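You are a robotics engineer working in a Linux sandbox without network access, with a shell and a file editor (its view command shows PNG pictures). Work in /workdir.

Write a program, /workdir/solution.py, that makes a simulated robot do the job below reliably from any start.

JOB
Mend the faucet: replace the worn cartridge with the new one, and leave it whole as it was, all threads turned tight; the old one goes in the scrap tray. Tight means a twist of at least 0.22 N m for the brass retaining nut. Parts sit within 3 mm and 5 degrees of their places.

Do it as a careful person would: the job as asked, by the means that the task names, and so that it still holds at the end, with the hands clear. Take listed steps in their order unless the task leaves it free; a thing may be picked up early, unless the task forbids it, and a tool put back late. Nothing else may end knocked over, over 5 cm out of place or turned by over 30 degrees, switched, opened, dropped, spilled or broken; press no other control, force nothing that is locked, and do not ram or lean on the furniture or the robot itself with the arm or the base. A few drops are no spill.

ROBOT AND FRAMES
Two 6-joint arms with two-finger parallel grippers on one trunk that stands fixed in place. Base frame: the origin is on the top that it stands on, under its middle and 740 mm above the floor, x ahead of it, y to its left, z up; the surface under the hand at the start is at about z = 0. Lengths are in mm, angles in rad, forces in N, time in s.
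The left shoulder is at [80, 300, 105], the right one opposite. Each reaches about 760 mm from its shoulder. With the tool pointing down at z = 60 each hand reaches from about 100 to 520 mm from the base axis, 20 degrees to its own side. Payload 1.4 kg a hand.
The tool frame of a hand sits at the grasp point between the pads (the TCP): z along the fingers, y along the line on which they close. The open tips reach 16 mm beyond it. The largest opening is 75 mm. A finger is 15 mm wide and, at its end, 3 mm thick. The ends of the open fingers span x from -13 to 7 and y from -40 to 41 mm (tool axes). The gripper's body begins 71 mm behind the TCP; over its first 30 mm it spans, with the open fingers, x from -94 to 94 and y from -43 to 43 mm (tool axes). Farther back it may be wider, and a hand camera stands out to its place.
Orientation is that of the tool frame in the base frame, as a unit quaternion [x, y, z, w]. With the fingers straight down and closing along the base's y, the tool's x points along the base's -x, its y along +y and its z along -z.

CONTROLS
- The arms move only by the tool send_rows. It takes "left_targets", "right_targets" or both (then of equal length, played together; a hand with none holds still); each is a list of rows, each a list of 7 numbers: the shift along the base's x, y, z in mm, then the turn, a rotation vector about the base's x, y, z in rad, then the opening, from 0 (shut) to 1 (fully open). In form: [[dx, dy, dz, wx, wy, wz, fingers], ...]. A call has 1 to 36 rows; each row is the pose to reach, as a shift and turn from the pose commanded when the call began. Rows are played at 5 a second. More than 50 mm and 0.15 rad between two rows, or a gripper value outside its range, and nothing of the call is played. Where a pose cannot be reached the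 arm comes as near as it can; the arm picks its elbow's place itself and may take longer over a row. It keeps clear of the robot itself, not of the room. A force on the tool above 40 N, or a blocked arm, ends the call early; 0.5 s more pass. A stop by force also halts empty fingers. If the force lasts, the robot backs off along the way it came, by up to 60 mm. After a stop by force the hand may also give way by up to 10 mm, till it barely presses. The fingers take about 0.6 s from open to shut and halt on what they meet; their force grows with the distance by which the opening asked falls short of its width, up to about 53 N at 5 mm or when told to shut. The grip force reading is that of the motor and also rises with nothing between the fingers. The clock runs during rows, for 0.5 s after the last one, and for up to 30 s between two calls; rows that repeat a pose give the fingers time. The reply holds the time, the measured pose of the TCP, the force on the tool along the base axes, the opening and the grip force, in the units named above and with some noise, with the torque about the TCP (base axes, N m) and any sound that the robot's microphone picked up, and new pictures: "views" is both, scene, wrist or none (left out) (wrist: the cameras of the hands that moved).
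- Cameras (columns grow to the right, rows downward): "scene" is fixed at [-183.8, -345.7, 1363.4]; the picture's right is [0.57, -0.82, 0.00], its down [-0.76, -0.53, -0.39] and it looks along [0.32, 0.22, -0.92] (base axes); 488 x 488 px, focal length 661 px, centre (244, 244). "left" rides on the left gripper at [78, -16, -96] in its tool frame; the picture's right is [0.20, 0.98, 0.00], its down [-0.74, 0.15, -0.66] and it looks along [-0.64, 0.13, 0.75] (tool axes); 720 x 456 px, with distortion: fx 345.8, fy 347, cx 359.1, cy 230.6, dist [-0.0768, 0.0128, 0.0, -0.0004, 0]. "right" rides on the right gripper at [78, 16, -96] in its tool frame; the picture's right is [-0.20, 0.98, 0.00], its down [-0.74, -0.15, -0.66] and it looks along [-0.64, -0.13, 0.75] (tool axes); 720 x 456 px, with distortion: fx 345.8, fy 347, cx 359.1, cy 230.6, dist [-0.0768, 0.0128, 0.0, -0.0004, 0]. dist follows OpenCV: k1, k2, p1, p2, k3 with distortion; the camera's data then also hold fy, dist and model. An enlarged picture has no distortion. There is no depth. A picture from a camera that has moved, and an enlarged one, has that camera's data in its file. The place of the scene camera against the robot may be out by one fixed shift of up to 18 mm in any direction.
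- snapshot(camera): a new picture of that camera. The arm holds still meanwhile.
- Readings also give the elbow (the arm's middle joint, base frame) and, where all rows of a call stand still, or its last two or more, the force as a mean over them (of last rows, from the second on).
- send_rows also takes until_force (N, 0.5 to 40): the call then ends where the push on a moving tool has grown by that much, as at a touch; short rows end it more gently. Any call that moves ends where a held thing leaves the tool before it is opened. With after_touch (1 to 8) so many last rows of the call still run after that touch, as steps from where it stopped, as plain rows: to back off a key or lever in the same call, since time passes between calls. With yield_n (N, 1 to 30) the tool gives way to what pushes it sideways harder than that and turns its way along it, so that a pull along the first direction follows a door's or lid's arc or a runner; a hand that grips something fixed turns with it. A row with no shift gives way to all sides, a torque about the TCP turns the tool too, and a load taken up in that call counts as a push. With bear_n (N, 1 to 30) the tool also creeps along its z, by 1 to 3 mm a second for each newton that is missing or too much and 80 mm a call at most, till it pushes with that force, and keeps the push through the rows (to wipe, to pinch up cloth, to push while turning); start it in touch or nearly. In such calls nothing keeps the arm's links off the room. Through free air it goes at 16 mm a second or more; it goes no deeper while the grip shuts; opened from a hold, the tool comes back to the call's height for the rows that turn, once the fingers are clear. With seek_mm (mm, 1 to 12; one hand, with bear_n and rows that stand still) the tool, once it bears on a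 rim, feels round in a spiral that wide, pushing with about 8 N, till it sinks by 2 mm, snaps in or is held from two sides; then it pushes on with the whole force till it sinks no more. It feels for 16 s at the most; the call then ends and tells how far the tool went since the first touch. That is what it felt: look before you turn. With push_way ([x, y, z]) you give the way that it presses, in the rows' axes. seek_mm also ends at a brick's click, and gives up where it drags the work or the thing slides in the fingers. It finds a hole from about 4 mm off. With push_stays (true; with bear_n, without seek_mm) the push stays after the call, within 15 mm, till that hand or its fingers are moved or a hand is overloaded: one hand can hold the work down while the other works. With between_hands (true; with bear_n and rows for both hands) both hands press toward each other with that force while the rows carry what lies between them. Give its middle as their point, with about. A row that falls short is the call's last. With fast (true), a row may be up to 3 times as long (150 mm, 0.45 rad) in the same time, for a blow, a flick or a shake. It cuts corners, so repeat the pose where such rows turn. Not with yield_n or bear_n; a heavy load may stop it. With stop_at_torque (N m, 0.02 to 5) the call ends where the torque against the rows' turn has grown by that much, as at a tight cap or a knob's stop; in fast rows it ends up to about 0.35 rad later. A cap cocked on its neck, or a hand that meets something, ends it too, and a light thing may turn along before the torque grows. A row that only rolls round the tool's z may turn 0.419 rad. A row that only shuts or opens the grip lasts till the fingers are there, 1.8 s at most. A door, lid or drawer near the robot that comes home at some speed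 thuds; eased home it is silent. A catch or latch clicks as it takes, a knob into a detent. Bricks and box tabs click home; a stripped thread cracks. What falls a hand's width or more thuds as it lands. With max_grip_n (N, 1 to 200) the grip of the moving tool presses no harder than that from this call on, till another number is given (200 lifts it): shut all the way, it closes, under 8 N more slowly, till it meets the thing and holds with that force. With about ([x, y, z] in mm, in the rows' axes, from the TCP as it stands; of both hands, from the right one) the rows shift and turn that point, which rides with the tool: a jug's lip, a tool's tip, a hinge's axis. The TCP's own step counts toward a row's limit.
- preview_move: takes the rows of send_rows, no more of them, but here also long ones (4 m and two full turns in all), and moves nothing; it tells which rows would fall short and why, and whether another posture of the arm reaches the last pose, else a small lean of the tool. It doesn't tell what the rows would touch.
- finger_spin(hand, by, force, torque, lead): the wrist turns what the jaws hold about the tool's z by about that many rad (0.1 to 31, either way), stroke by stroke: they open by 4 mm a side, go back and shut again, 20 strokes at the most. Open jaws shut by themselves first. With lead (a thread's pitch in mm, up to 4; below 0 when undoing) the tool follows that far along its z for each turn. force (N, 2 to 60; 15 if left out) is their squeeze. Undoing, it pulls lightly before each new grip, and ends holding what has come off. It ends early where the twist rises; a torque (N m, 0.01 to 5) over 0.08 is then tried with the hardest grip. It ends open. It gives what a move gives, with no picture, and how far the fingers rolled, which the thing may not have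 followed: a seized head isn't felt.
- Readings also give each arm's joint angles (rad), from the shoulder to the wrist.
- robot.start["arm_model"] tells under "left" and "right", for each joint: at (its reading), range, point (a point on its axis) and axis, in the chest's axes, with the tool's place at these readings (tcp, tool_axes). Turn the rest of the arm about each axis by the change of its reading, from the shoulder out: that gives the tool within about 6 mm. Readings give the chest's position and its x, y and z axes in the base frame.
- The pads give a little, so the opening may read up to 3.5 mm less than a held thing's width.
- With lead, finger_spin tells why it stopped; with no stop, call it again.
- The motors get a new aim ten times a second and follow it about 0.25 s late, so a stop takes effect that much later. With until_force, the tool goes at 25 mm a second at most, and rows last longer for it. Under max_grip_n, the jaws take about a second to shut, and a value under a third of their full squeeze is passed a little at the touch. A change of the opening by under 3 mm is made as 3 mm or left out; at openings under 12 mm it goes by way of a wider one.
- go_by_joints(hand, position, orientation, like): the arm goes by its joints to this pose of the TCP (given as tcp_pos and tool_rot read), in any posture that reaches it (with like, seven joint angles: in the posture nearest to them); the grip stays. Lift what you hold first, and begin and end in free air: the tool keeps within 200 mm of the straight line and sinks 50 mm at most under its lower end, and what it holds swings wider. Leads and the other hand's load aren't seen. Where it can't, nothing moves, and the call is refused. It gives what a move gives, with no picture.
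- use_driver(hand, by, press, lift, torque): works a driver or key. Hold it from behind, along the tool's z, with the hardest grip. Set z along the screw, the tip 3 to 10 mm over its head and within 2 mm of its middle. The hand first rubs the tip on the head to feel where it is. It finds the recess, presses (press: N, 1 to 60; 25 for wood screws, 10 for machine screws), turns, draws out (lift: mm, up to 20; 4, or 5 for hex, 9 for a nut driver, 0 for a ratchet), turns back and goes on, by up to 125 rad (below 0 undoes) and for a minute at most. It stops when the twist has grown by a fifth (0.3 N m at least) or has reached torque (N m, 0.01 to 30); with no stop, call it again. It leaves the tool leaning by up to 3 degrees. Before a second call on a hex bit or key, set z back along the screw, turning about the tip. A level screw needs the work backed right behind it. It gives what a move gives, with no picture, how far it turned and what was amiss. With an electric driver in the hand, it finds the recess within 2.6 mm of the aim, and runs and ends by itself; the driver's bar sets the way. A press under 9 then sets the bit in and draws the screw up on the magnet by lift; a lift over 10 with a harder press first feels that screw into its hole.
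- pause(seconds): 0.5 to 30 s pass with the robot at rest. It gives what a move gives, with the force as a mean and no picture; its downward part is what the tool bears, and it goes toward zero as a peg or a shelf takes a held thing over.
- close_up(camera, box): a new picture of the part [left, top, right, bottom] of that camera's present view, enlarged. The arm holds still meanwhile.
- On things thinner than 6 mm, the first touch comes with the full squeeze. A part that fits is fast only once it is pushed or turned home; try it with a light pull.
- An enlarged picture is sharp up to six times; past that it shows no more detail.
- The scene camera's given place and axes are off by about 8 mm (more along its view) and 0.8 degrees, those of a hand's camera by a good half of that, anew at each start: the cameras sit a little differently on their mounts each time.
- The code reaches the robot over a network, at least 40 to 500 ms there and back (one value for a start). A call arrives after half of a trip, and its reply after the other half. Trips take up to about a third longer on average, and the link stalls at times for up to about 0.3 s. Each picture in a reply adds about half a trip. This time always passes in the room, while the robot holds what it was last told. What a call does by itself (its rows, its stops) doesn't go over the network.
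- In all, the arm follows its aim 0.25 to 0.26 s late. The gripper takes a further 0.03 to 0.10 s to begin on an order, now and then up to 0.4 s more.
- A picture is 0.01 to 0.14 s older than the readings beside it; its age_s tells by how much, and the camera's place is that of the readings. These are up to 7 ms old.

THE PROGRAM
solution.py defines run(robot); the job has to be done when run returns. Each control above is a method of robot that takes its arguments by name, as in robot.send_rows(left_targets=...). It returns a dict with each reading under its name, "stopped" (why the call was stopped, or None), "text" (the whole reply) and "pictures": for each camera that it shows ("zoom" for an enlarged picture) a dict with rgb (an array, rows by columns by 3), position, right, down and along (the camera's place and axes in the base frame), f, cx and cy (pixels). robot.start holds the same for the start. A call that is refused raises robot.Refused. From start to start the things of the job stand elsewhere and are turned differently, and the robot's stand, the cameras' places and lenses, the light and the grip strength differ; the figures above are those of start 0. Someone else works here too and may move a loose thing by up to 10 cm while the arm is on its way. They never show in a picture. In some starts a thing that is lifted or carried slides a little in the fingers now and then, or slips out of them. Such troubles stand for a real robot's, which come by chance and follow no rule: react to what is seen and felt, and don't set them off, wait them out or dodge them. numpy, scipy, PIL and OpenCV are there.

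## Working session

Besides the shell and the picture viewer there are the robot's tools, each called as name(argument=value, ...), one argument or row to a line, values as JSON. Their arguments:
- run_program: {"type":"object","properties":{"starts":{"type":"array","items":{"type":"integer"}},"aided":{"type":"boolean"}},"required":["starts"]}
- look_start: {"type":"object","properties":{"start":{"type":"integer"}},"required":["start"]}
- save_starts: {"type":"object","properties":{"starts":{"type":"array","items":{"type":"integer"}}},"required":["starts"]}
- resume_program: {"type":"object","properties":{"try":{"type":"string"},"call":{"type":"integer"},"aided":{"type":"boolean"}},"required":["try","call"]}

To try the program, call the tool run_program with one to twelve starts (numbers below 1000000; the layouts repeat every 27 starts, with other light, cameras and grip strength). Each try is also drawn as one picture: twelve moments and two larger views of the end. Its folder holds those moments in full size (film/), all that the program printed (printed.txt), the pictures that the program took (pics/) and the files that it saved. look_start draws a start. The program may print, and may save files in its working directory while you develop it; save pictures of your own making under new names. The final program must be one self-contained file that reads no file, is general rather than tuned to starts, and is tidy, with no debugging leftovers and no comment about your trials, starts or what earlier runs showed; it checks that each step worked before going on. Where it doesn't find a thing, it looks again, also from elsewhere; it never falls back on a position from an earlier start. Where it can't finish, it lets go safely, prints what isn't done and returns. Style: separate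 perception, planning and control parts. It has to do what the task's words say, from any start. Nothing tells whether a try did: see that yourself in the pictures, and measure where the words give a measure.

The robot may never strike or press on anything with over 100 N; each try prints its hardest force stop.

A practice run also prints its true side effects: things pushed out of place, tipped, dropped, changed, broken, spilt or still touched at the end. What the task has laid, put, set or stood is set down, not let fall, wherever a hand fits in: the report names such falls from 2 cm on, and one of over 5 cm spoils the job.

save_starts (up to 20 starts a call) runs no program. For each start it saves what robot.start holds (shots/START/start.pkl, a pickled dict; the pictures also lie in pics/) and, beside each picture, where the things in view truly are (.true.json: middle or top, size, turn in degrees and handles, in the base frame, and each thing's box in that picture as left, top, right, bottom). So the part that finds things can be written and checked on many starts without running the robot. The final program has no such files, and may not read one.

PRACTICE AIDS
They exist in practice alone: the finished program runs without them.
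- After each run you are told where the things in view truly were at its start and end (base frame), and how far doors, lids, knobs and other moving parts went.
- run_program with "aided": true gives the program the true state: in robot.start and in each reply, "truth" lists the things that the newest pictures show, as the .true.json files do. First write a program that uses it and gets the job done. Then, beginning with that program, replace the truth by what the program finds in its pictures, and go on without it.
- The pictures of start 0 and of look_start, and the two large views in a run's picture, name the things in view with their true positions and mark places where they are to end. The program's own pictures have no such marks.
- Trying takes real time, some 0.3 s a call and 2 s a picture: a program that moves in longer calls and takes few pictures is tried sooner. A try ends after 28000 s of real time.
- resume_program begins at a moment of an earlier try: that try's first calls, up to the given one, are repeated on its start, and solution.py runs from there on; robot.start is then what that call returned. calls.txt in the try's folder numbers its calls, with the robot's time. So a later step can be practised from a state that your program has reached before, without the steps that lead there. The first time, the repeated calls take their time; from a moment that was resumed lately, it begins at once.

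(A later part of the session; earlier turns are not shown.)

```bash
cd /workdir; ls; ls src dev runs; wc -l src/* dev/*.py; nproc; free -g
```

```text
dev
m0.png
m1.png
m2.png
mont.py
pics
runs
shots
solution.py
src
start0
v.png
dev:
all.py
ctl.py
dims.json
e1.py
e10.py
e11.py
e12.py
e13.py
e14.py
e15.py
e16.py
e2.py
e3.py
e4.py
e5.py
e6.py
e7.py
e8.py
e9.py
kin.py
lib.py
mk.sh
model.py
t1.py
t10.py
t2.py
t3.py
t4.py
t5.py
t6.py
t7.py
t8.py
t9.py
vis.py

runs:
003_start4
004_start4
005_start4
006_start4
007_start4
008_start4
009_start4
010_start4
011_start4
012_start4
013_start4
014_start1
014_start21
014_start6
014_start9
015_start4
016_start4
017_start4
018_start4
019_start4
020_start4
021_start4

src:
a_geo.py
b_core.py
c_models.py
   91 src/a_geo.py
  284 src/b_core.py
   57 src/c_models.py
    9 dev/all.py
   98 dev/ctl.py
   22 dev/e1.py
   32 dev/e10.py
   25 dev/e11.py
   33 dev/e12.py
   24 dev/e13.py
   51 dev/e14.py
    8 dev/e15.py
   23 dev/e16.py
   23 dev/e2.py
   24 dev/e3.py
   26 dev/e4.py
   16 dev/e5.py
   23 dev/e6.py
   19 dev/e7.py
   43 dev/e8.py
   30 dev/e9.py
   42 dev/kin.py
   30 dev/lib.py
    1 dev/model.py
    6 dev/t1.py
    8 dev/t10.py
   11 dev/t2.py
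   36 dev/t3.py
   15 dev/t4.py
   40 dev/t5.py
   23 dev/t6.py
   66 dev/t7.py
   17 dev/t8.py
   22 dev/t9.py
   29 dev/vis.py
 1307 total
2
               total        used        free      shared  buff/cache   available
Mem:               3           0           3           0           0           3
Swap:              0           0           0
```

```bash
cd /workdir; cat src/a_geo.py src/b_core.py
```

```text
"""Mend a faucet: swap its worn cartridge for the new one and put it together again.

The file has five parts: geometry, perception, planning, control and the job.
Poses are 4 x 4 matrices; lengths are in mm and angles in rad.
"""
import cv2
import numpy as np
from scipy.spatial import ConvexHull
from scipy.spatial.transform import Rotation

# ============================================================================
# Geometry
# ============================================================================

X, Y, Z = np.eye(3)
DEG = np.pi / 180


def unit(v):
    v = np.asarray(v, float)
    return v / np.maximum(np.linalg.norm(v, axis=-1, keepdims=True), 1e-12)


def wrap(angle, period=2 * np.pi):
    return (angle + period / 2) % period - period / 2


def heading(angle):
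    return np.array([np.cos(angle), np.sin(angle), 0.0])


def bearing(v):
    return np.arctan2(v[1], v[0])


def shift(v):
    pose = np.eye(4)
    pose[:3, 3] = v
    return pose


def turn(vector, about=(0, 0, 0)):
    """The turn by a rotation vector about a point."""
    pose = np.eye(4)
    pose[:3, :3] = cv2.Rodrigues(np.asarray(vector, float))[0]
    pose[:3, 3] = about - pose[:3, :3] @ np.asarray(about, float)
    return pose


def turn_between(a, b):
    """The rotation vector of the shortest turn from direction a to direction b."""
    axis = np.cross(unit(a), unit(b))
    return unit(axis) * np.arctan2(np.linalg.norm(axis), unit(a) @ unit(b))


def rotation_vector(pose):
    return Rotation.from_matrix(pose[:3, :3]).as_rotvec()


def inverse(pose):
    return np.linalg.inv(pose)


def carry(pose, points):
    return np.asarray(points, float) @ pose[:3, :3].T + pose[:3, 3]


def place(pose):
    return pose[:3, 3]


def yaw_of(pose):
    return np.arctan2(pose[1, 0] - pose[0, 1], pose[0, 0] + pose[1, 1])


def tilt_of(pose):
    return np.arccos(np.clip(pose[2, 2], -1, 1))


def difference(a, b):
    """Shift and rotation vector, in base axes, that lead from pose b to pose a."""
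    return np.r_[place(a) - place(b), rotation_vector(a @ inverse(b))]


def moved(pose, step):
    """The pose after a shift and a turn about its own origin, both in base axes."""
    return shift(step[:3]) @ turn(step[3:], place(pose)) @ pose


def blend(a, b, share):
    return moved(a, difference(b, a) * share)


# ============================================================================
# Perception: cameras, solid models and fitting them to the edges in pictures
# ============================================================================

class View:
    """A picture with its camera. `fix` corrects the camera's given pose."""

    def __init__(self, picture, fix=np.eye(4)):
        self.rgb = np.asarray(picture["rgb"], np.uint8)
        given = shift(picture["position"])
        axes = np.array([picture["right"], picture["down"], picture["along"]]).T
        given[:3, :3] = Rotation.from_matrix(axes).as_matrix()
        self.pose = fix @ given
        self.eye = place(self.pose)
        self.focal = np.array([picture["f"], picture.get("fy", picture["f"])], float)
        self.centre = np.array([picture["cx"], picture["cy"]], float)
        self.dist = np.array(picture.get("dist", np.zeros(5)), float)
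        self.size = np.array(self.rgb.shape[1::-1])
        self.log = np.log(cv2.GaussianBlur(self.rgb.astype(np.float32), (0, 0), 0.8) + 25)
        self.fields = {}

    def project(self, points):
        local = (np.asarray(points, float) - self.eye) @ self.pose[:3, :3]
        x, y = np.moveaxis(local[..., :2] / np.maximum(local[..., 2:], 1e-3), -1, 0)
        k1, k2, p1, p2, k3 = self.dist
        r = np.minimum(x * x + y * y, 3.0)
        gain = 1 + r * (k1 + r * (k2 + r * k3))
        bent = [x * gain + 2 * p1 * x * y + p2 * (r + 2 * x * x),
                y * gain + 2 * p2 * x * y + p1 * (r + 2 * y * y)]
        return np.stack(bent, -1) * self.focal + self.centre

    def ray(self, pixel):
        matrix = np.diag([*self.focal, 1.0])
        matrix[:2, 2] = self.centre
        flat = cv2.undistortPoints(np.array([[pixel]], float), matrix, self.dist)[0, 0]
        return self.pose[:3, :3] @ [*flat, 1.0]

    def at_height(self, pixel, z):
        ray = self.ray(pixel)
        return self.eye + ray * (z - self.eye[2]) / min(ray[2], -1e-3)

    def pixels_per_mm(self, point):
        return self.focal[0] / max((point - self.eye) @ self.pose[:3, 2], 20.0)

    def shows(self, pixels, border=2):
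        return np.all((pixels > border) & (pixels < self.size - 1 - border), axis=-1)

    def outline(self, points, tangents):
        """Pixels and unit normals of edge points."""
        pixels = self.project(points)
        along = unit(self.project(points + 0.1 * tangents) - pixels)
        return pixels, np.c_[-along[:, 1], along[:, 0]]

    def edge_field(self, blur):
        """Edge directions as doubled angles, near unit length on any clear edge."""
        if blur not in self.fields:
            gx, gy = (cv2.Sobel(self.log, -1, *d, scale=1 / 8) for d in ((1, 0), (0, 1)))
            field = np.dstack([(gx * gx - gy * gy).sum(2), (2 * gx * gy).sum(2)])
            field /= (gx * gx + gy * gy).sum(2)[..., None] + 0.05 ** 2
            self.fields[blur] = cv2.GaussianBlur(field, (0, 0), blur)
        return self.fields[blur]

    def edges_across(self, pixels, normals, reach):
        """Offsets and clearness (0 to 1) of the edges on a line across each point."""
        steps = np.arange(-reach - 2, reach + 3, dtype=float)
        line = pixels[:, None] + steps[:, None] * normals[:, None]
        side = 1.5 * np.c_[normals[:, 1], -normals[:, 0]][:, None]
        strips = [sample(self.log, line + k * side) for k in (-1, 0, 1)]
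        mean = sum(strips) / 3
        slope = np.linalg.norm(mean[:, 2:] - mean[:, :-2], axis=2) / 2
        slant = np.linalg.norm(strips[2] - strips[0], axis=2)[:, 2:-2] / 3
        before, here, after = slope[:, :-2], slope[:, 1:-1], slope[:, 2:]
        peak = (here > before) & (here >= after)
        offsets = steps[2:-2] + peak * 0.5 * (after - before) / np.maximum(2 * here - before - after, 1e-9)
        return offsets, peak * here ** 2 / (here ** 2 + 6 * slant ** 2 + 0.035 ** 2)


def sample(image, pixels):
    return cv2.remap(image, pixels.astype(np.float32), None, cv2.INTER_LINEAR,
                     borderMode=cv2.BORDER_REPLICATE)


def segment_points(a, b, spacing):
    a, b = np.asarray(a, float), np.asarray(b, float)
    count = max(1, int(np.linalg.norm(b - a) / spacing))
    points = a + (np.arange(count)[:, None] + 0.5) / count * (b - a)
    return np.c_[points, np.tile(unit(b - a), (count, 1))]


class Block:
    """A convex solid with the straight edges that are worth looking for."""

    def __init__(self, corners, lines=(), spacing=2.0):
        self.corners = np.asarray(corners, float)
        self.planes = np.unique(ConvexHull(self.corners).equations.round(6), axis=0)
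        self.marks = np.vstack([np.zeros((0, 6))] + [segment_points(a, b, spacing) for a, b in lines])

    @classmethod
    def between(cls, bottom, top, spacing=2.0):
        """The solid between two polygons, with all its edges."""
        bottom, top = np.asarray(bottom, float), np.asarray(top, float)
        lines = [*zip(bottom, np.roll(bottom, 1, 0)), *zip(top, np.roll(top, 1, 0)), *zip(bottom, top)]
        return cls(np.vstack([bottom, top]), lines, spacing)

    @classmethod
    def prism(cls, polygon, low, high, spacing=2.0):
        return cls.between([(x, y, low) for x, y in polygon], [(x, y, high) for x, y in polygon], spacing)

    def edges(self, eye):
        return self.marks

    def crossing(self, points, eye):
        """Where the lines from the points to the eye enter and leave, as shares."""
        start = points @ self.planes[:, :3].T + self.planes[:, 3] + 0.3
        rate = (eye - points) @ self.planes[:, :3].T
        share = -start / np.where(rate == 0, 1e-9, rate)
        return np.where(rate < 0, share, 0).max(1).clip(0), np.where(rate >= 0, share, 1).min(1).clip(None, 1)

    def hides(self, points, eye):
        enter, leave = self.crossing(points, eye)
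        return enter < leave

    def distance(self, points):
        return (points @ self.planes[:, :3].T + self.planes[:, 3]).max(-1)


class Lathe:
    """A solid of revolution. Its profile of (r, z) runs counterclockwise; a corner
    given as (r, z, True) shows as a ring."""

    CELL = 0.2

    def __init__(self, profile, pose=np.eye(4), spacing=2.0):
        self.pose, self.back = pose, inverse(pose)
        corners = np.array([corner[:2] for corner in profile], float)
        self.low = np.array([0, corners[:, 1].min()]) - 1
        radius, top = corners.max(0)
        cells = (corners - self.low) / self.CELL
        section = np.zeros((cells.max(0)[::-1] + 6).astype(int), np.uint8)
        cv2.fillPoly(section, [cells.round().astype(np.int32)], 1)
        section[:, :5] = section[:, 5:6]
        self.section = cv2.erode(section, np.ones((4, 4), np.uint8)) > 0
        self.box = Block.prism(rectangle(2 * radius + 1, 2 * radius + 1), self.low[1], top + 1)
        self.rings = np.vstack([np.zeros((0, 6))] + [ring(*c[:2], spacing) for c in profile if len(c) > 2])
        walls = [segment_points([*a, 0], [*b, 0], spacing) for a, b in zip(corners, corners[1:]) if b[1] > a[1]]
        self.walls = np.vstack([np.zeros((0, 6))] + walls)

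    def edges(self, eye):
        eye = carry(self.back, eye)
        r, z, _, dr, dz, _ = self.walls.T
        cosine = (dz * r + dr * (eye[2] - z)) / (dz * np.hypot(*eye[:2]) + 1e-9)
        marks = [self.rings]
        for sign in (1, -1):
            angle = bearing(eye) + sign * np.arccos(cosine.clip(-1, 1))
            c, s = np.cos(angle), np.sin(angle)
            points = np.c_[r * c, r * s, z]
            tangents = unit(np.cross(np.c_[dz * c, dz * s, -dr], eye - points))
            marks.append(np.c_[points, tangents][np.abs(cosine) < 1])
        return carry_marks(self.pose, np.vstack(marks))

    def hides(self, points, eye):
        points, eye = carry(self.back, points), carry(self.back, eye)
        enter, leave = self.box.crossing(points, eye)
        hidden = enter < leave
        shares = np.linspace(enter[hidden], leave[hidden], 40).T[..., None]
        path = points[hidden, None] + shares * (eye - points[hidden, None])
        column = ((np.hypot(path[..., 0], path[..., 1]) - self.low[0]) / self.CELL + 1).astype(int)
        row = ((path[..., 2] - self.low[1]) / self.CELL + 1).astype(int)
        rows, columns = self.section.shape
        hidden[hidden] = self.section[row.clip(0, rows - 1), column.clip(0, columns - 1)].any(1)
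        return hidden

    def distance(self, points):
        return self.box.distance(carry(self.back, points))


def rectangle(width, length, chamfer=0.0, middle=(0, 0)):
    x, y = width / 2, length / 2
    corners = [(x, y - chamfer), (x - chamfer, y), (chamfer - x, y), (-x, y - chamfer)]
    corners = np.array(corners if chamfer else corners[::2])
    return np.vstack([corners, -corners]) + middle


def ring(radius, z, spacing):
    angle = np.linspace(0, 2 * np.pi, max(8, int(2 * np.pi * radius / spacing)), endpoint=False)
    c, s = np.cos(angle), np.sin(angle)
    return np.c_[radius * c, radius * s, z + 0 * c, -s, c, 0 * c]


def carry_marks(pose, marks):
    return np.c_[carry(pose, marks[:, :3]), marks[:, 3:] @ pose[:3, :3].T]


def hidden_by(bodies, points, eye):
    """Which points the bodies, given as (solids, pose), hide from the eye."""
    hidden = np.zeros(len(points), bool)
    for solids, pose in bodies:
        back = inverse(pose)
        local, local_eye = carry(back, points), carry(back, eye)
        for solid in solids:
            hidden[~hidden] = solid.hides(local[~hidden], local_eye)
    return hidden


def visible_marks(solids, pose, eye, others=()):
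    """Edge points and tangents of the solids, in their own frame, that the eye sees."""
    marks = np.vstack([solid.edges(carry(inverse(pose), eye)) for solid in solids])
    return marks[~hidden_by([(solids, pose), *others], carry(pose, marks[:, :3]), eye)]


def best_shift(view, marks, reach, depth):
    """Slide the edge points by up to `reach` in x and y and `depth` along the line of sight.
    Returns how well they best meet the picture's edges, and that shift."""
    marks = marks[view.shows(view.project(marks[:, :3]))]
    if len(marks) < 20:
        return -1.0, np.zeros(3)
    marks = marks[::len(marks) // 250 + 1]
    points, middle = marks[:, :3], marks[:, :3].mean(0)
    pixels, normals = view.outline(points, marks[:, 3:])
    scale = view.pixels_per_mm(middle)
    stride = max(2, round(reach * scale / 14))
    across, along = (np.arange(-round(far / step), round(far / step) + 1) * step
                     for far, step in ((reach, stride / scale), (depth, max(4.0, 3 * stride / scale))))
    shifts = np.stack(np.meshgrid(across, across, along), -1).reshape(-1, 3) @ [X, Y, unit(middle - view.eye)]
    slopes = np.stack([view.project(points + axis) - pixels for axis in (X, Y, Z)]).astype(np.float32)
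    field = sample(view.edge_field(0.6 * stride), pixels + np.tensordot(shifts.astype(np.float32), slopes, 1))
    nx, ny = normals.T
    scores = (field[..., 0] @ (nx * nx - ny * ny) + field[..., 1] @ (2 * nx * ny)) / max(len(points), 60)
    return scores.max(), shifts[scores.argmax()]


def refine(solids, pose, views, expected, spread, others=(), widths=(3.0, 2.0, 1.4, 1.0, 0.7)):
    """Fit the pose to the edges in the views, which share one eye.

    The pose is held near `expected` by `spread`: three lengths and three angles along
    the axes of `expected`. Returns the pose and the share of the outline that was found.
    """
    axes = np.kron(np.eye(2), expected[:3, :3])
    stiffness = axes @ np.diag(1 / np.square(spread)) @ axes.T
    found = np.zeros(0)
    for width in widths:
        local = visible_marks(solids, pose, views[0].eye, others)
        for _ in range(3):
            marks = carry_marks(pose, local)
            normal, pull, found = stiffness.copy(), stiffness @ difference(expected, pose), np.zeros(0)
            for view in views:
                jacobian, offset, weight, blur = edge_pull(view, marks, place(pose), width)
                normal += (jacobian.T * weight) @ jacobian / (3 * blur) ** 2
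                pull += (jacobian.T * weight) @ offset / (3 * blur) ** 2
                found = np.r_[found, weight]
            pose = moved(pose, np.linalg.solve(normal, pull))
    return pose, found.sum() / max(len(found), 60)


def edge_pull(view, marks, origin, width):
    """For each edge point in the view: how a move of the body shifts it across its edge,
    how far off the picture's edge lies, and how surely there is one."""
    blur = width * np.sqrt(view.focal[0] / 346)
    pixels, normals = view.outline(marks[:, :3], marks[:, 3:])
    keep = view.shows(pixels, 4)
    points, pixels, normals = marks[keep, :3], pixels[keep], normals[keep]
    if not keep.any():
        return np.zeros((0, 6)), np.zeros(0), np.zeros(0), blur
    offsets, clearness = view.edges_across(pixels, normals, int(3 * blur + 1))
    likelihood = clearness * np.exp(-0.5 * (offsets / blur) ** 2)
    total = likelihood.sum(1)
    slopes = np.stack([((view.project(points + 0.1 * axis) - pixels) * normals).sum(1) / 0.1
                       for axis in (X, Y, Z)], 1)
    offset = (likelihood * offsets).sum(1) / (total + 1e-9)
    return np.c_[slopes, np.cross(points - origin, slopes)], offset, 1.25 * total / (total + 0.25), blur


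def locate(solids, guesses, views, reach, depth, spread, others=(), tries=3):
    """Search round each guessed pose and refine the likeliest: (pose, share of outline found)."""
    ranked = []
    for guess in guesses:
        marks = carry_marks(guess, visible_marks(solids, guess, views[0].eye, others))
        score, step = best_shift(views[0], marks, reach, depth)
        ranked.append((score, shift(step) @ guess))
    ranked.sort(key=lambda entry: -entry[0])
    fits = [refine(solids, pose, views, pose, spread, others) for _, pose in ranked[:tries]]
    return max(fits, key=lambda fit: fit[1], default=(np.eye(4), 0.0))
```

```bash
cd /workdir; cat src/c_models.py; cat dev/dims.json; cat dev/t7.py; cat dev/lib.py
```

```text
# The faucet and its parts, each in the frame of the whole faucet: the origin is on the
# table under the body, the spout points along -x and the lever along -y.

def rod(a, b, radius, spacing=3.0):
    axis = np.subtract(b, a)
    length = np.linalg.norm(axis)
    return Lathe([(0, 0), (radius, 0), (radius, length), (0, length)],
                 shift(a) @ turn(turn_between(Z, axis)), spacing)


def spot(x, y, z, radius):
    return Lathe([(0, -0.4), (radius, -0.4), (radius, 0, True), (0, 0)], shift([x, y, z]), 1.0)


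def arc(centre, radii, first, last, count=10):
    angles = np.linspace(first, last, count) * DEG
    return [tuple(np.add(centre, np.multiply(radii, (np.cos(a), np.sin(a))))) for a in angles]


SLAB = Block.prism(rectangle(240, 180, middle=(-70, 40)), 0, 24.5, spacing=4.0)
BODY = Lathe([(0, 25), (31, 25, True), (25, 29, True), (25, 112.5, True), (21.5, 115, True), (21.5, 121, True),
              (20.5, 122, True), (19.5, 121, True), (19.5, 111), (17.5, 110), (17.5, 81), (0, 81)])
SPOUT = [rod((-22, 0, 85), (-160, 0, 117), 10), rod((-160, 0, 117), (-184, 0, 95), 10)]
FAUCET = [SLAB, BODY, *SPOUT]

STEM = Block.prism(rectangle(9, 11), 134, 156, spacing=1.5)
RED_DOT, WHITE_DOT = np.array([-14.0, 0, 111]), np.array([14.0, 0, 111])
CARTRIDGE = [Lathe([(0, 81), (16, 81), (17, 82, True), (17, 111, True), (12, 111, True), (12, 133, True),
                    (11, 134, True), (0, 134)], spacing=1.5), STEM]

HEXAGON = [18.3 * heading(a)[:2] for a in np.arange(30, 360, 60) * DEG]
NUT = [Lathe([(12.5, 111), (18.2, 111), (19, 112, True), (19, 121, True), (12.5, 121)], spacing=1.5),
       Block.prism(HEXAGON, 121, 133, spacing=1.5), spot(0, 0, 133.1, 12.5)]

DOME = [Lathe([(22, 115), (25, 115, True), *arc((13, 131), (12, 12), 0, 90), (10, 143, True), (10, 140),
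               (22, 131)], spacing=1.5)]

HOT_DOT, COLD_DOT = np.array([-4.5, 0, 167]), np.array([4.5, 0, 167])
LEVER = [Lathe([(0, 144), (18, 144, True), (18, 163, True), (15, 167, True), (0, 167)], spacing=1.5),
         Block.between([(-7, -14, 155), (7, -14, 155), (7, -14, 163), (-7, -14, 163)],
                       [(-7, -85, 155), (7, -85, 155), (7, -85, 163), (-7, -85, 163)], spacing=3.0),
         spot(*HOT_DOT, 2.6), spot(*COLD_DOT, 2.6)]


def fingers(opening):
    """Both fingers in the tool frame."""
    corners = np.array([(6.5, 0, 15), (6.3, 3.4, 15.1), (6.8, 7.8, -11.6), (7.1, 22.9, -48.4), (-6.7, 0.3, 14.9),
                        (-56, 2.9, -41.5), (9.8, 3.8, -62), (-6.7, 3.4, 14.9), (-66, 24, -62), (8, 25, -62),
                        (-66, 4, -62), (-28, 7.8, -11.6), (8, 1.5, -11.6), (-29, 1.5, -11.6)])
    solids = []
    for side in (1, -1):
        c = (corners + Y * opening / 2) * (1, side, 1)
        solids.append(Block(c[[0, 1, 2, 4, 7, 11, 12, 13]], [c[[1, 2]], c[[0, 4]], c[[0, 6]]], spacing=1.5))
        solids.append(Block(c[[2, 3, 5, 6, 8, 9, 10, 11, 12, 13]], [c[[2, 3]], c[[4, 5]]], spacing=1.5))
    return solids
{"sx": 240.17409407276173, "sy": 179.95326755432384, "sz": 29.84596162359633, "sb": 0.0, "fr": 31.171870306558077, "fz": 35.01112008438774, "fr2": 24.427710267256774, "fz2": 40.113208219638516, "br": 24.417002174812634, "bz": 115.52013929670738, "cr": 21.43241519035359, "cz": 115.0010262062538, "cr1": 21.364655272789864, "cz1": 120.92079097347609, "cr2": 19.311174444438315, "cz2": 121.5554522323243, "s0": 53.77103345856536, "s1": 115.1199458153749, "sr": 10.6333566798062, "ex": -178.0, "ez": 114.0, "tx": -184.0, "tz": 90.0, "hz0": 145.82801982207192, "hz1": 162.7494298470219, "hr": 14.918790020746142, "dx": 5.012729600630468, "dr":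 2.9133067497363143, "aw": 8.068532950033799, "a0": 162.6713644655205, "a1": 165.95077889487408, "a2": 157.45799303919964, "a3": 0.05215218170130556, "aw2": 5.039841736875597, "dc": 13.821654756541143, "dz": 129.53426950938885, "dh": 8.426774658289832, "dtop": 142.6604190205242, "nz0": 112.15591610254755, "nz1": 121.22619396302689, "nh": 18.40277978647816, "nb": 12.353423405913253, "ntop": 133.2832796230958, "kz0": 85.80962336418962, "kz": 112.71414232513224, "kn": 11.963146656059639, "kz1": 132.84260900952955, "kn2": 10.9321182596673, "kz2": 134.1015785675366, "stx": 9.387601701587746, "sty": 9.902673501374109, "ktop": 155.41210991864196}__name__='x';exec(open('/workdir/dev/t5.py').read())
p=dict(sx=240,sy=180,sz=24.5,sb=.1,fr=31,fz=25.5,fr2=25,fz2=30,br=25,bz=113,cr=21.5,cz=115,cr1=21.5,cz1=121,cr2=19.5,cz2=122,
 s0=52,s1=108,sr=10,ex=-178,ez=114,tx=-184,tz=90,
 hz0=144,hz1=163,hr=15,dx=4.5,dr=2.6,aw=7,a0=152,a1=162,a2=158,a3=166,aw2=7,
 dc=13,dz=131,dh=10,dtop=143,nz0=112,nz1=121,nh=18.3,nb=12.5,ntop=133,
 kz0=82,kz=111,kn=12,kz1=133,kn2=11,kz2=134,stx=9,sty=11,ktop=156)
FIXED={'sx':.3,'sy':.3,'ktop':.3,'ntop':.3,'dtop':.3}
def models(p):
    g=type('P',(),p);M={}
    M['faucet']=[Block.prism(rectangle(g.sx,g.sy,middle=(-70,40)),0.5,g.sz,4.),
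      Lathe([(0,30),(g.fr,30),(g.fr,g.fz,1),(g.fr2,g.fz2,1),(g.br,g.bz,1),(g.cr,g.cz,1),(g.cr1,g.cz1,1),(g.cr2,g.cz2,1),(19.5,111),(17.5,110),(17.5,81),(0,81)]),
      rod((-22,0,g.s0),(-160,0,g.s1),g.sr)]
    M['stem']=[Block.prism(rectangle(g.stx,g.sty),g.kz2,g.ktop,1.5)]
    M['cart']=[Lathe([(0,81),(16,81),(17,g.kz0,1),(17,g.kz,1),(g.kn,g.kz,1),(g.kn,g.kz1,1),(g.kn2,g.kz2,1),(0,g.kz2)],spacing=1.5)]+M['stem']
    H=[g.nh*heading(a)[:2] for a in np.arange(30,360,60)*DEG]
    M['nut']=[Lathe([(12.5,111),(18.2,111),(19,g.nz0,1),(19,g.nz1,1),(12.5,g.nz1)],spacing=1.5),Block.prism(H,g.nz1,g.ntop,1.5),spot(0,0,g.ntop+.1,g.nb)]
    M['dome']=[Lathe([(22,115),(25,115,1),*arc((g.dc,g.dz),(25-g.dc,g.dtop-g.dz),0,90,30),(g.dh,g.dtop,1),(10,140),(22,131)],spacing=1.5)]
    M['lever']=[Lathe([(0,144),(18,g.hz0,1),(18,g.hz1,1),(g.hr,167,1),(0,167)],spacing=1.5),
       Block.between(*[[(x*sg,y,z+dz) for x,z,sg in((g.aw,g.a0,1),(g.aw2,g.a1,1),(g.aw2,g.a1,-1),(g.aw,g.a0,-1),(g.aw2,g.a2,-1),(g.aw2,g.a2,1))] for y,dz in((-14,0),(-85,g.a3))],3.),
       spot(-g.dx,0,167,g.dr),spot(g.dx,0,167,g.dr)]
    return M
if os.path.exists('dev/dims.json'): p.update(json.load(open('dev/dims.json')))
M=models(p);D=[]
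sol=lambda M,names:sum((M[n] for n in names),[])
def add(run,s,lo,hi,names,o=75,G=None,reach=(24,12),near=45):
    F=truth_of(s)['F']
    for L in looks(run,s,lo,hi):
        if G is None and np.linalg.norm((place(L['tool'])-place(F))[:2])>near: continue
        L['o']=[(fingers(o),L['tool'])];L['n']=names
        L['A'],L['q']=locate(sol(M,names),G(L) if G else [turn(Z*a,place(F))@F for a in(-.05,0,.05)],L['V'][:1],*reach,SP,L['o'],tries=5)
        L['A0']=L['A'];D.append(L)
for s in(1,6,9,21): add(f'014_start{s}',s,0,999,['faucet','dome','lever'])
add('004_start4',4,0,45,['faucet','dome','lever']);add('006_start4',4,41,47,['faucet','dome','stem'])
add('008_start4',4,69,74,['faucet','nut','stem']);add('013_start4',4,151,152,['faucet','cart']);add('013_start4',4,168,176,['faucet','cart'],near=90)
add('016_start4',4,171,172,['faucet'],23);add('016_start4',4,179,180,['faucet'],23);add('015_start4',4,161,162,['faucet'],23)
n0=len(D)
at=lambda x,y,z,yaws,zc:lambda L:[shift([x,y,z])@turn(Z*a*DEG)@shift([0,0,-zc]) for a in yaws]
add('013_start4',4,145,146,['nut'],60,at(268,-523,11,[-135],122));add('017_start4',4,215,216,['nut'],31,at(268,-524,65,[-134],122),(8,8))
add('017_start4',4,223,224,['nut'],31,at(202,-111,173,[-36],122),(8,8));add('017_start4',4,227,228,['nut'],31,at(203,-111,142,[-36],122),(8,8))
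add('015_start4',4,161,162,['cart'],23,at(202,-112,172,[-70],117),(8,8));add('016_start4',4,179,180,['cart'],23,at(202,-111,165,[-35],117),(8,8))
z=[int(os.path.basename(f)[:3]) for f in sorted(glob.glob('runs/019_start4/pics/*zoom.png'))][-3:]
add('019_start4',4,z[0]-1,z[0],['dome'],48,at(202,-111,174,[0],129),(8,8))
add('019_start4',4,z[1]-1,z[1],['lever'],75,lambda L:[shift([291,-414,0])@turn(Z*-115*DEG)@turn(X*.17)@shift([0,0,-141])],(12,8))
add('019_start4',4,z[2]-1,z[2],['lever'],35,at(201,-108,182,[-75],155),(8,8))
keys=list(p);p0=dict(p)
for it,width in enumerate([2.5,2,2,1.5,1.5,1.2,1,1,.8,.8]):
    M=models(p);Ms=[models({**p,k:p[k]+1e-3}) for k in keys];K=len(keys);H=np.zeros((K,K));g=np.zeros(K)
    for L in D:
        S=sol(M,L['n']);L['A'],L['q']=refine(S,L['A'],L['V'],L['A0'],SP,L['o'],widths=[width]);A=L['A'];eye=L['V'][0].eye;e=carry(inverse(A),eye)
        m=np.vstack([s.edges(e) for s in S]);vis=~hidden_by([(S,A)]+L['o'],carry(A,m[:,:3]),eye);dP=np.zeros((len(m),3,K))
        for j,Mj in enumerate(Ms):
            mj=np.vstack([s.edges(e) for s in sol(Mj,L['n'])])
            if len(mj)==len(m): dP[:,:,j]=((mj-m)[:,:3]@A[:3,:3].T)/1e-3
        m=carry_marks(A,m[vis]);dP=dP[vis].clip(-3,3);Hl=np.zeros((K+6,K+6));gl=np.zeros(K+6)
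        for v in L['V']:
            keep=v.shows(v.project(m[:,:3]),4);J,off,w,bl=edge_pull(v,m,place(A),width)
            J=np.c_[np.einsum('ni,nik->nk',J[:,:3],dP[keep]),J];Hl+=(J.T*w)@J/(3*bl)**2;gl+=(J.T*w)@off/(3*bl)**2
        Hl[K:,K:]+=np.diag(1/np.square(SP));X_=np.linalg.solve(Hl[K:,K:],Hl[K:,:K])
        H+=Hl[:K,:K]-Hl[:K,K:]@X_;g+=gl[:K]-X_.T@gl[K:]
    w=np.array([1/FIXED.get(k,3)**2 for k in keys]);x=np.linalg.solve(H+np.diag(w),g+w*[p0[k]-p[k] for k in keys])
    for k,d in zip(keys,x): p[k]=float(p[k]+1.3*d)
print({k:round(v,2) for k,v in p.items()});print(np.array([L['q'] for L in D]))
json.dump(p,open('dev/dims.json','w'));M=models(p)
Z_=[L for L in D if len(L['V'])>1];print([L['name'] for L in Z_])
pickle.dump([overlay(L['V'][-1],[(sol(M,L['n']),L['A'])],L['o']) for L in Z_],open('/tmp/ov.pkl','wb'))
pickle.dump([(L['name'],L['s'],L['tool'],L['A'],L['q']) for L in D[:n0]],open('/tmp/poses.pkl','wb'))
import glob,json,pickle,time,os
for _f in sorted(glob.glob('/workdir/src/[a-f]_*.py')): exec(compile(open(_f).read(),_f,'exec'))
from PIL import Image
np.set_printoptions(precision=2,suppress=True,linewidth=200)
def picture(path):
    d=json.load(open(path.replace('.png','.json')));d['rgb']=np.array(Image.open(path).convert('RGB'));return d
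def load(path,fix=np.eye(4)): return View(picture(path),fix)
def save(im,path='/workdir/v.png'): cv2.imwrite(path,im[...,::-1])
def overlay(view,bodies,others=(),k=1,gamma=.7,crop=None):
    im=cv2.resize((255*(view.rgb/255.)**gamma).astype(np.uint8),None,fx=k,fy=k,interpolation=cv2.INTER_CUBIC)
    cols=[(0,255,0),(255,0,255),(0,255,255),(255,255,0)]
    for i,(s,p) in enumerate(bodies):
        m=carry_marks(p,visible_marks(s,p,view.eye,[b for j,b in enumerate(bodies) if j!=i]+list(others)))
        for u in view.project(m[:,:3]):
            if view.shows(u): cv2.circle(im,tuple((((u+.5)*k-.5)*16).round().astype(int)),12,cols[i%4],-1,cv2.LINE_AA,4)
    return im
def tile(ims,cols,scale=1):
    h=max(i.shape[0] for i in ims);w=max(i.shape[1] for i in ims)
    ims=[cv2.copyMakeBorder(i,0,h-i.shape[0],0,w-i.shape[1],0) for i in ims];ims+=[ims[0]*0]*(-len(ims)%cols)
    im=np.vstack([np.hstack(ims[i:i+cols]) for i in range(0,len(ims),cols)])
    return im if scale==1 else cv2.resize(im,None,fx=scale,fy=scale,interpolation=cv2.INTER_AREA)
def start(s): return pickle.load(open(f'/workdir/shots/{s}/start.pkl','rb'))
def tool_of(r,h):
    T=shift(r[h+'_tcp_pos']);T[:3,:3]=Rotation.from_quat(r[h+'_tool_rot']).as_matrix();return T
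def truth_of(s):
    T={}
    for c in('scene','left','right'):
        for t in json.load(open(f'/workdir/shots/{s%27}/pics/000_{c}.true.json'))['things']: T.setdefault(t['name'],t)
    f=T['old kitchen faucet'];a=np.radians(f['yaw']);T['F']=shift(np.array(f['centre'])*[1,1,0])@turn(Z*a)@shift([72.5,-40,0])
    return T
```

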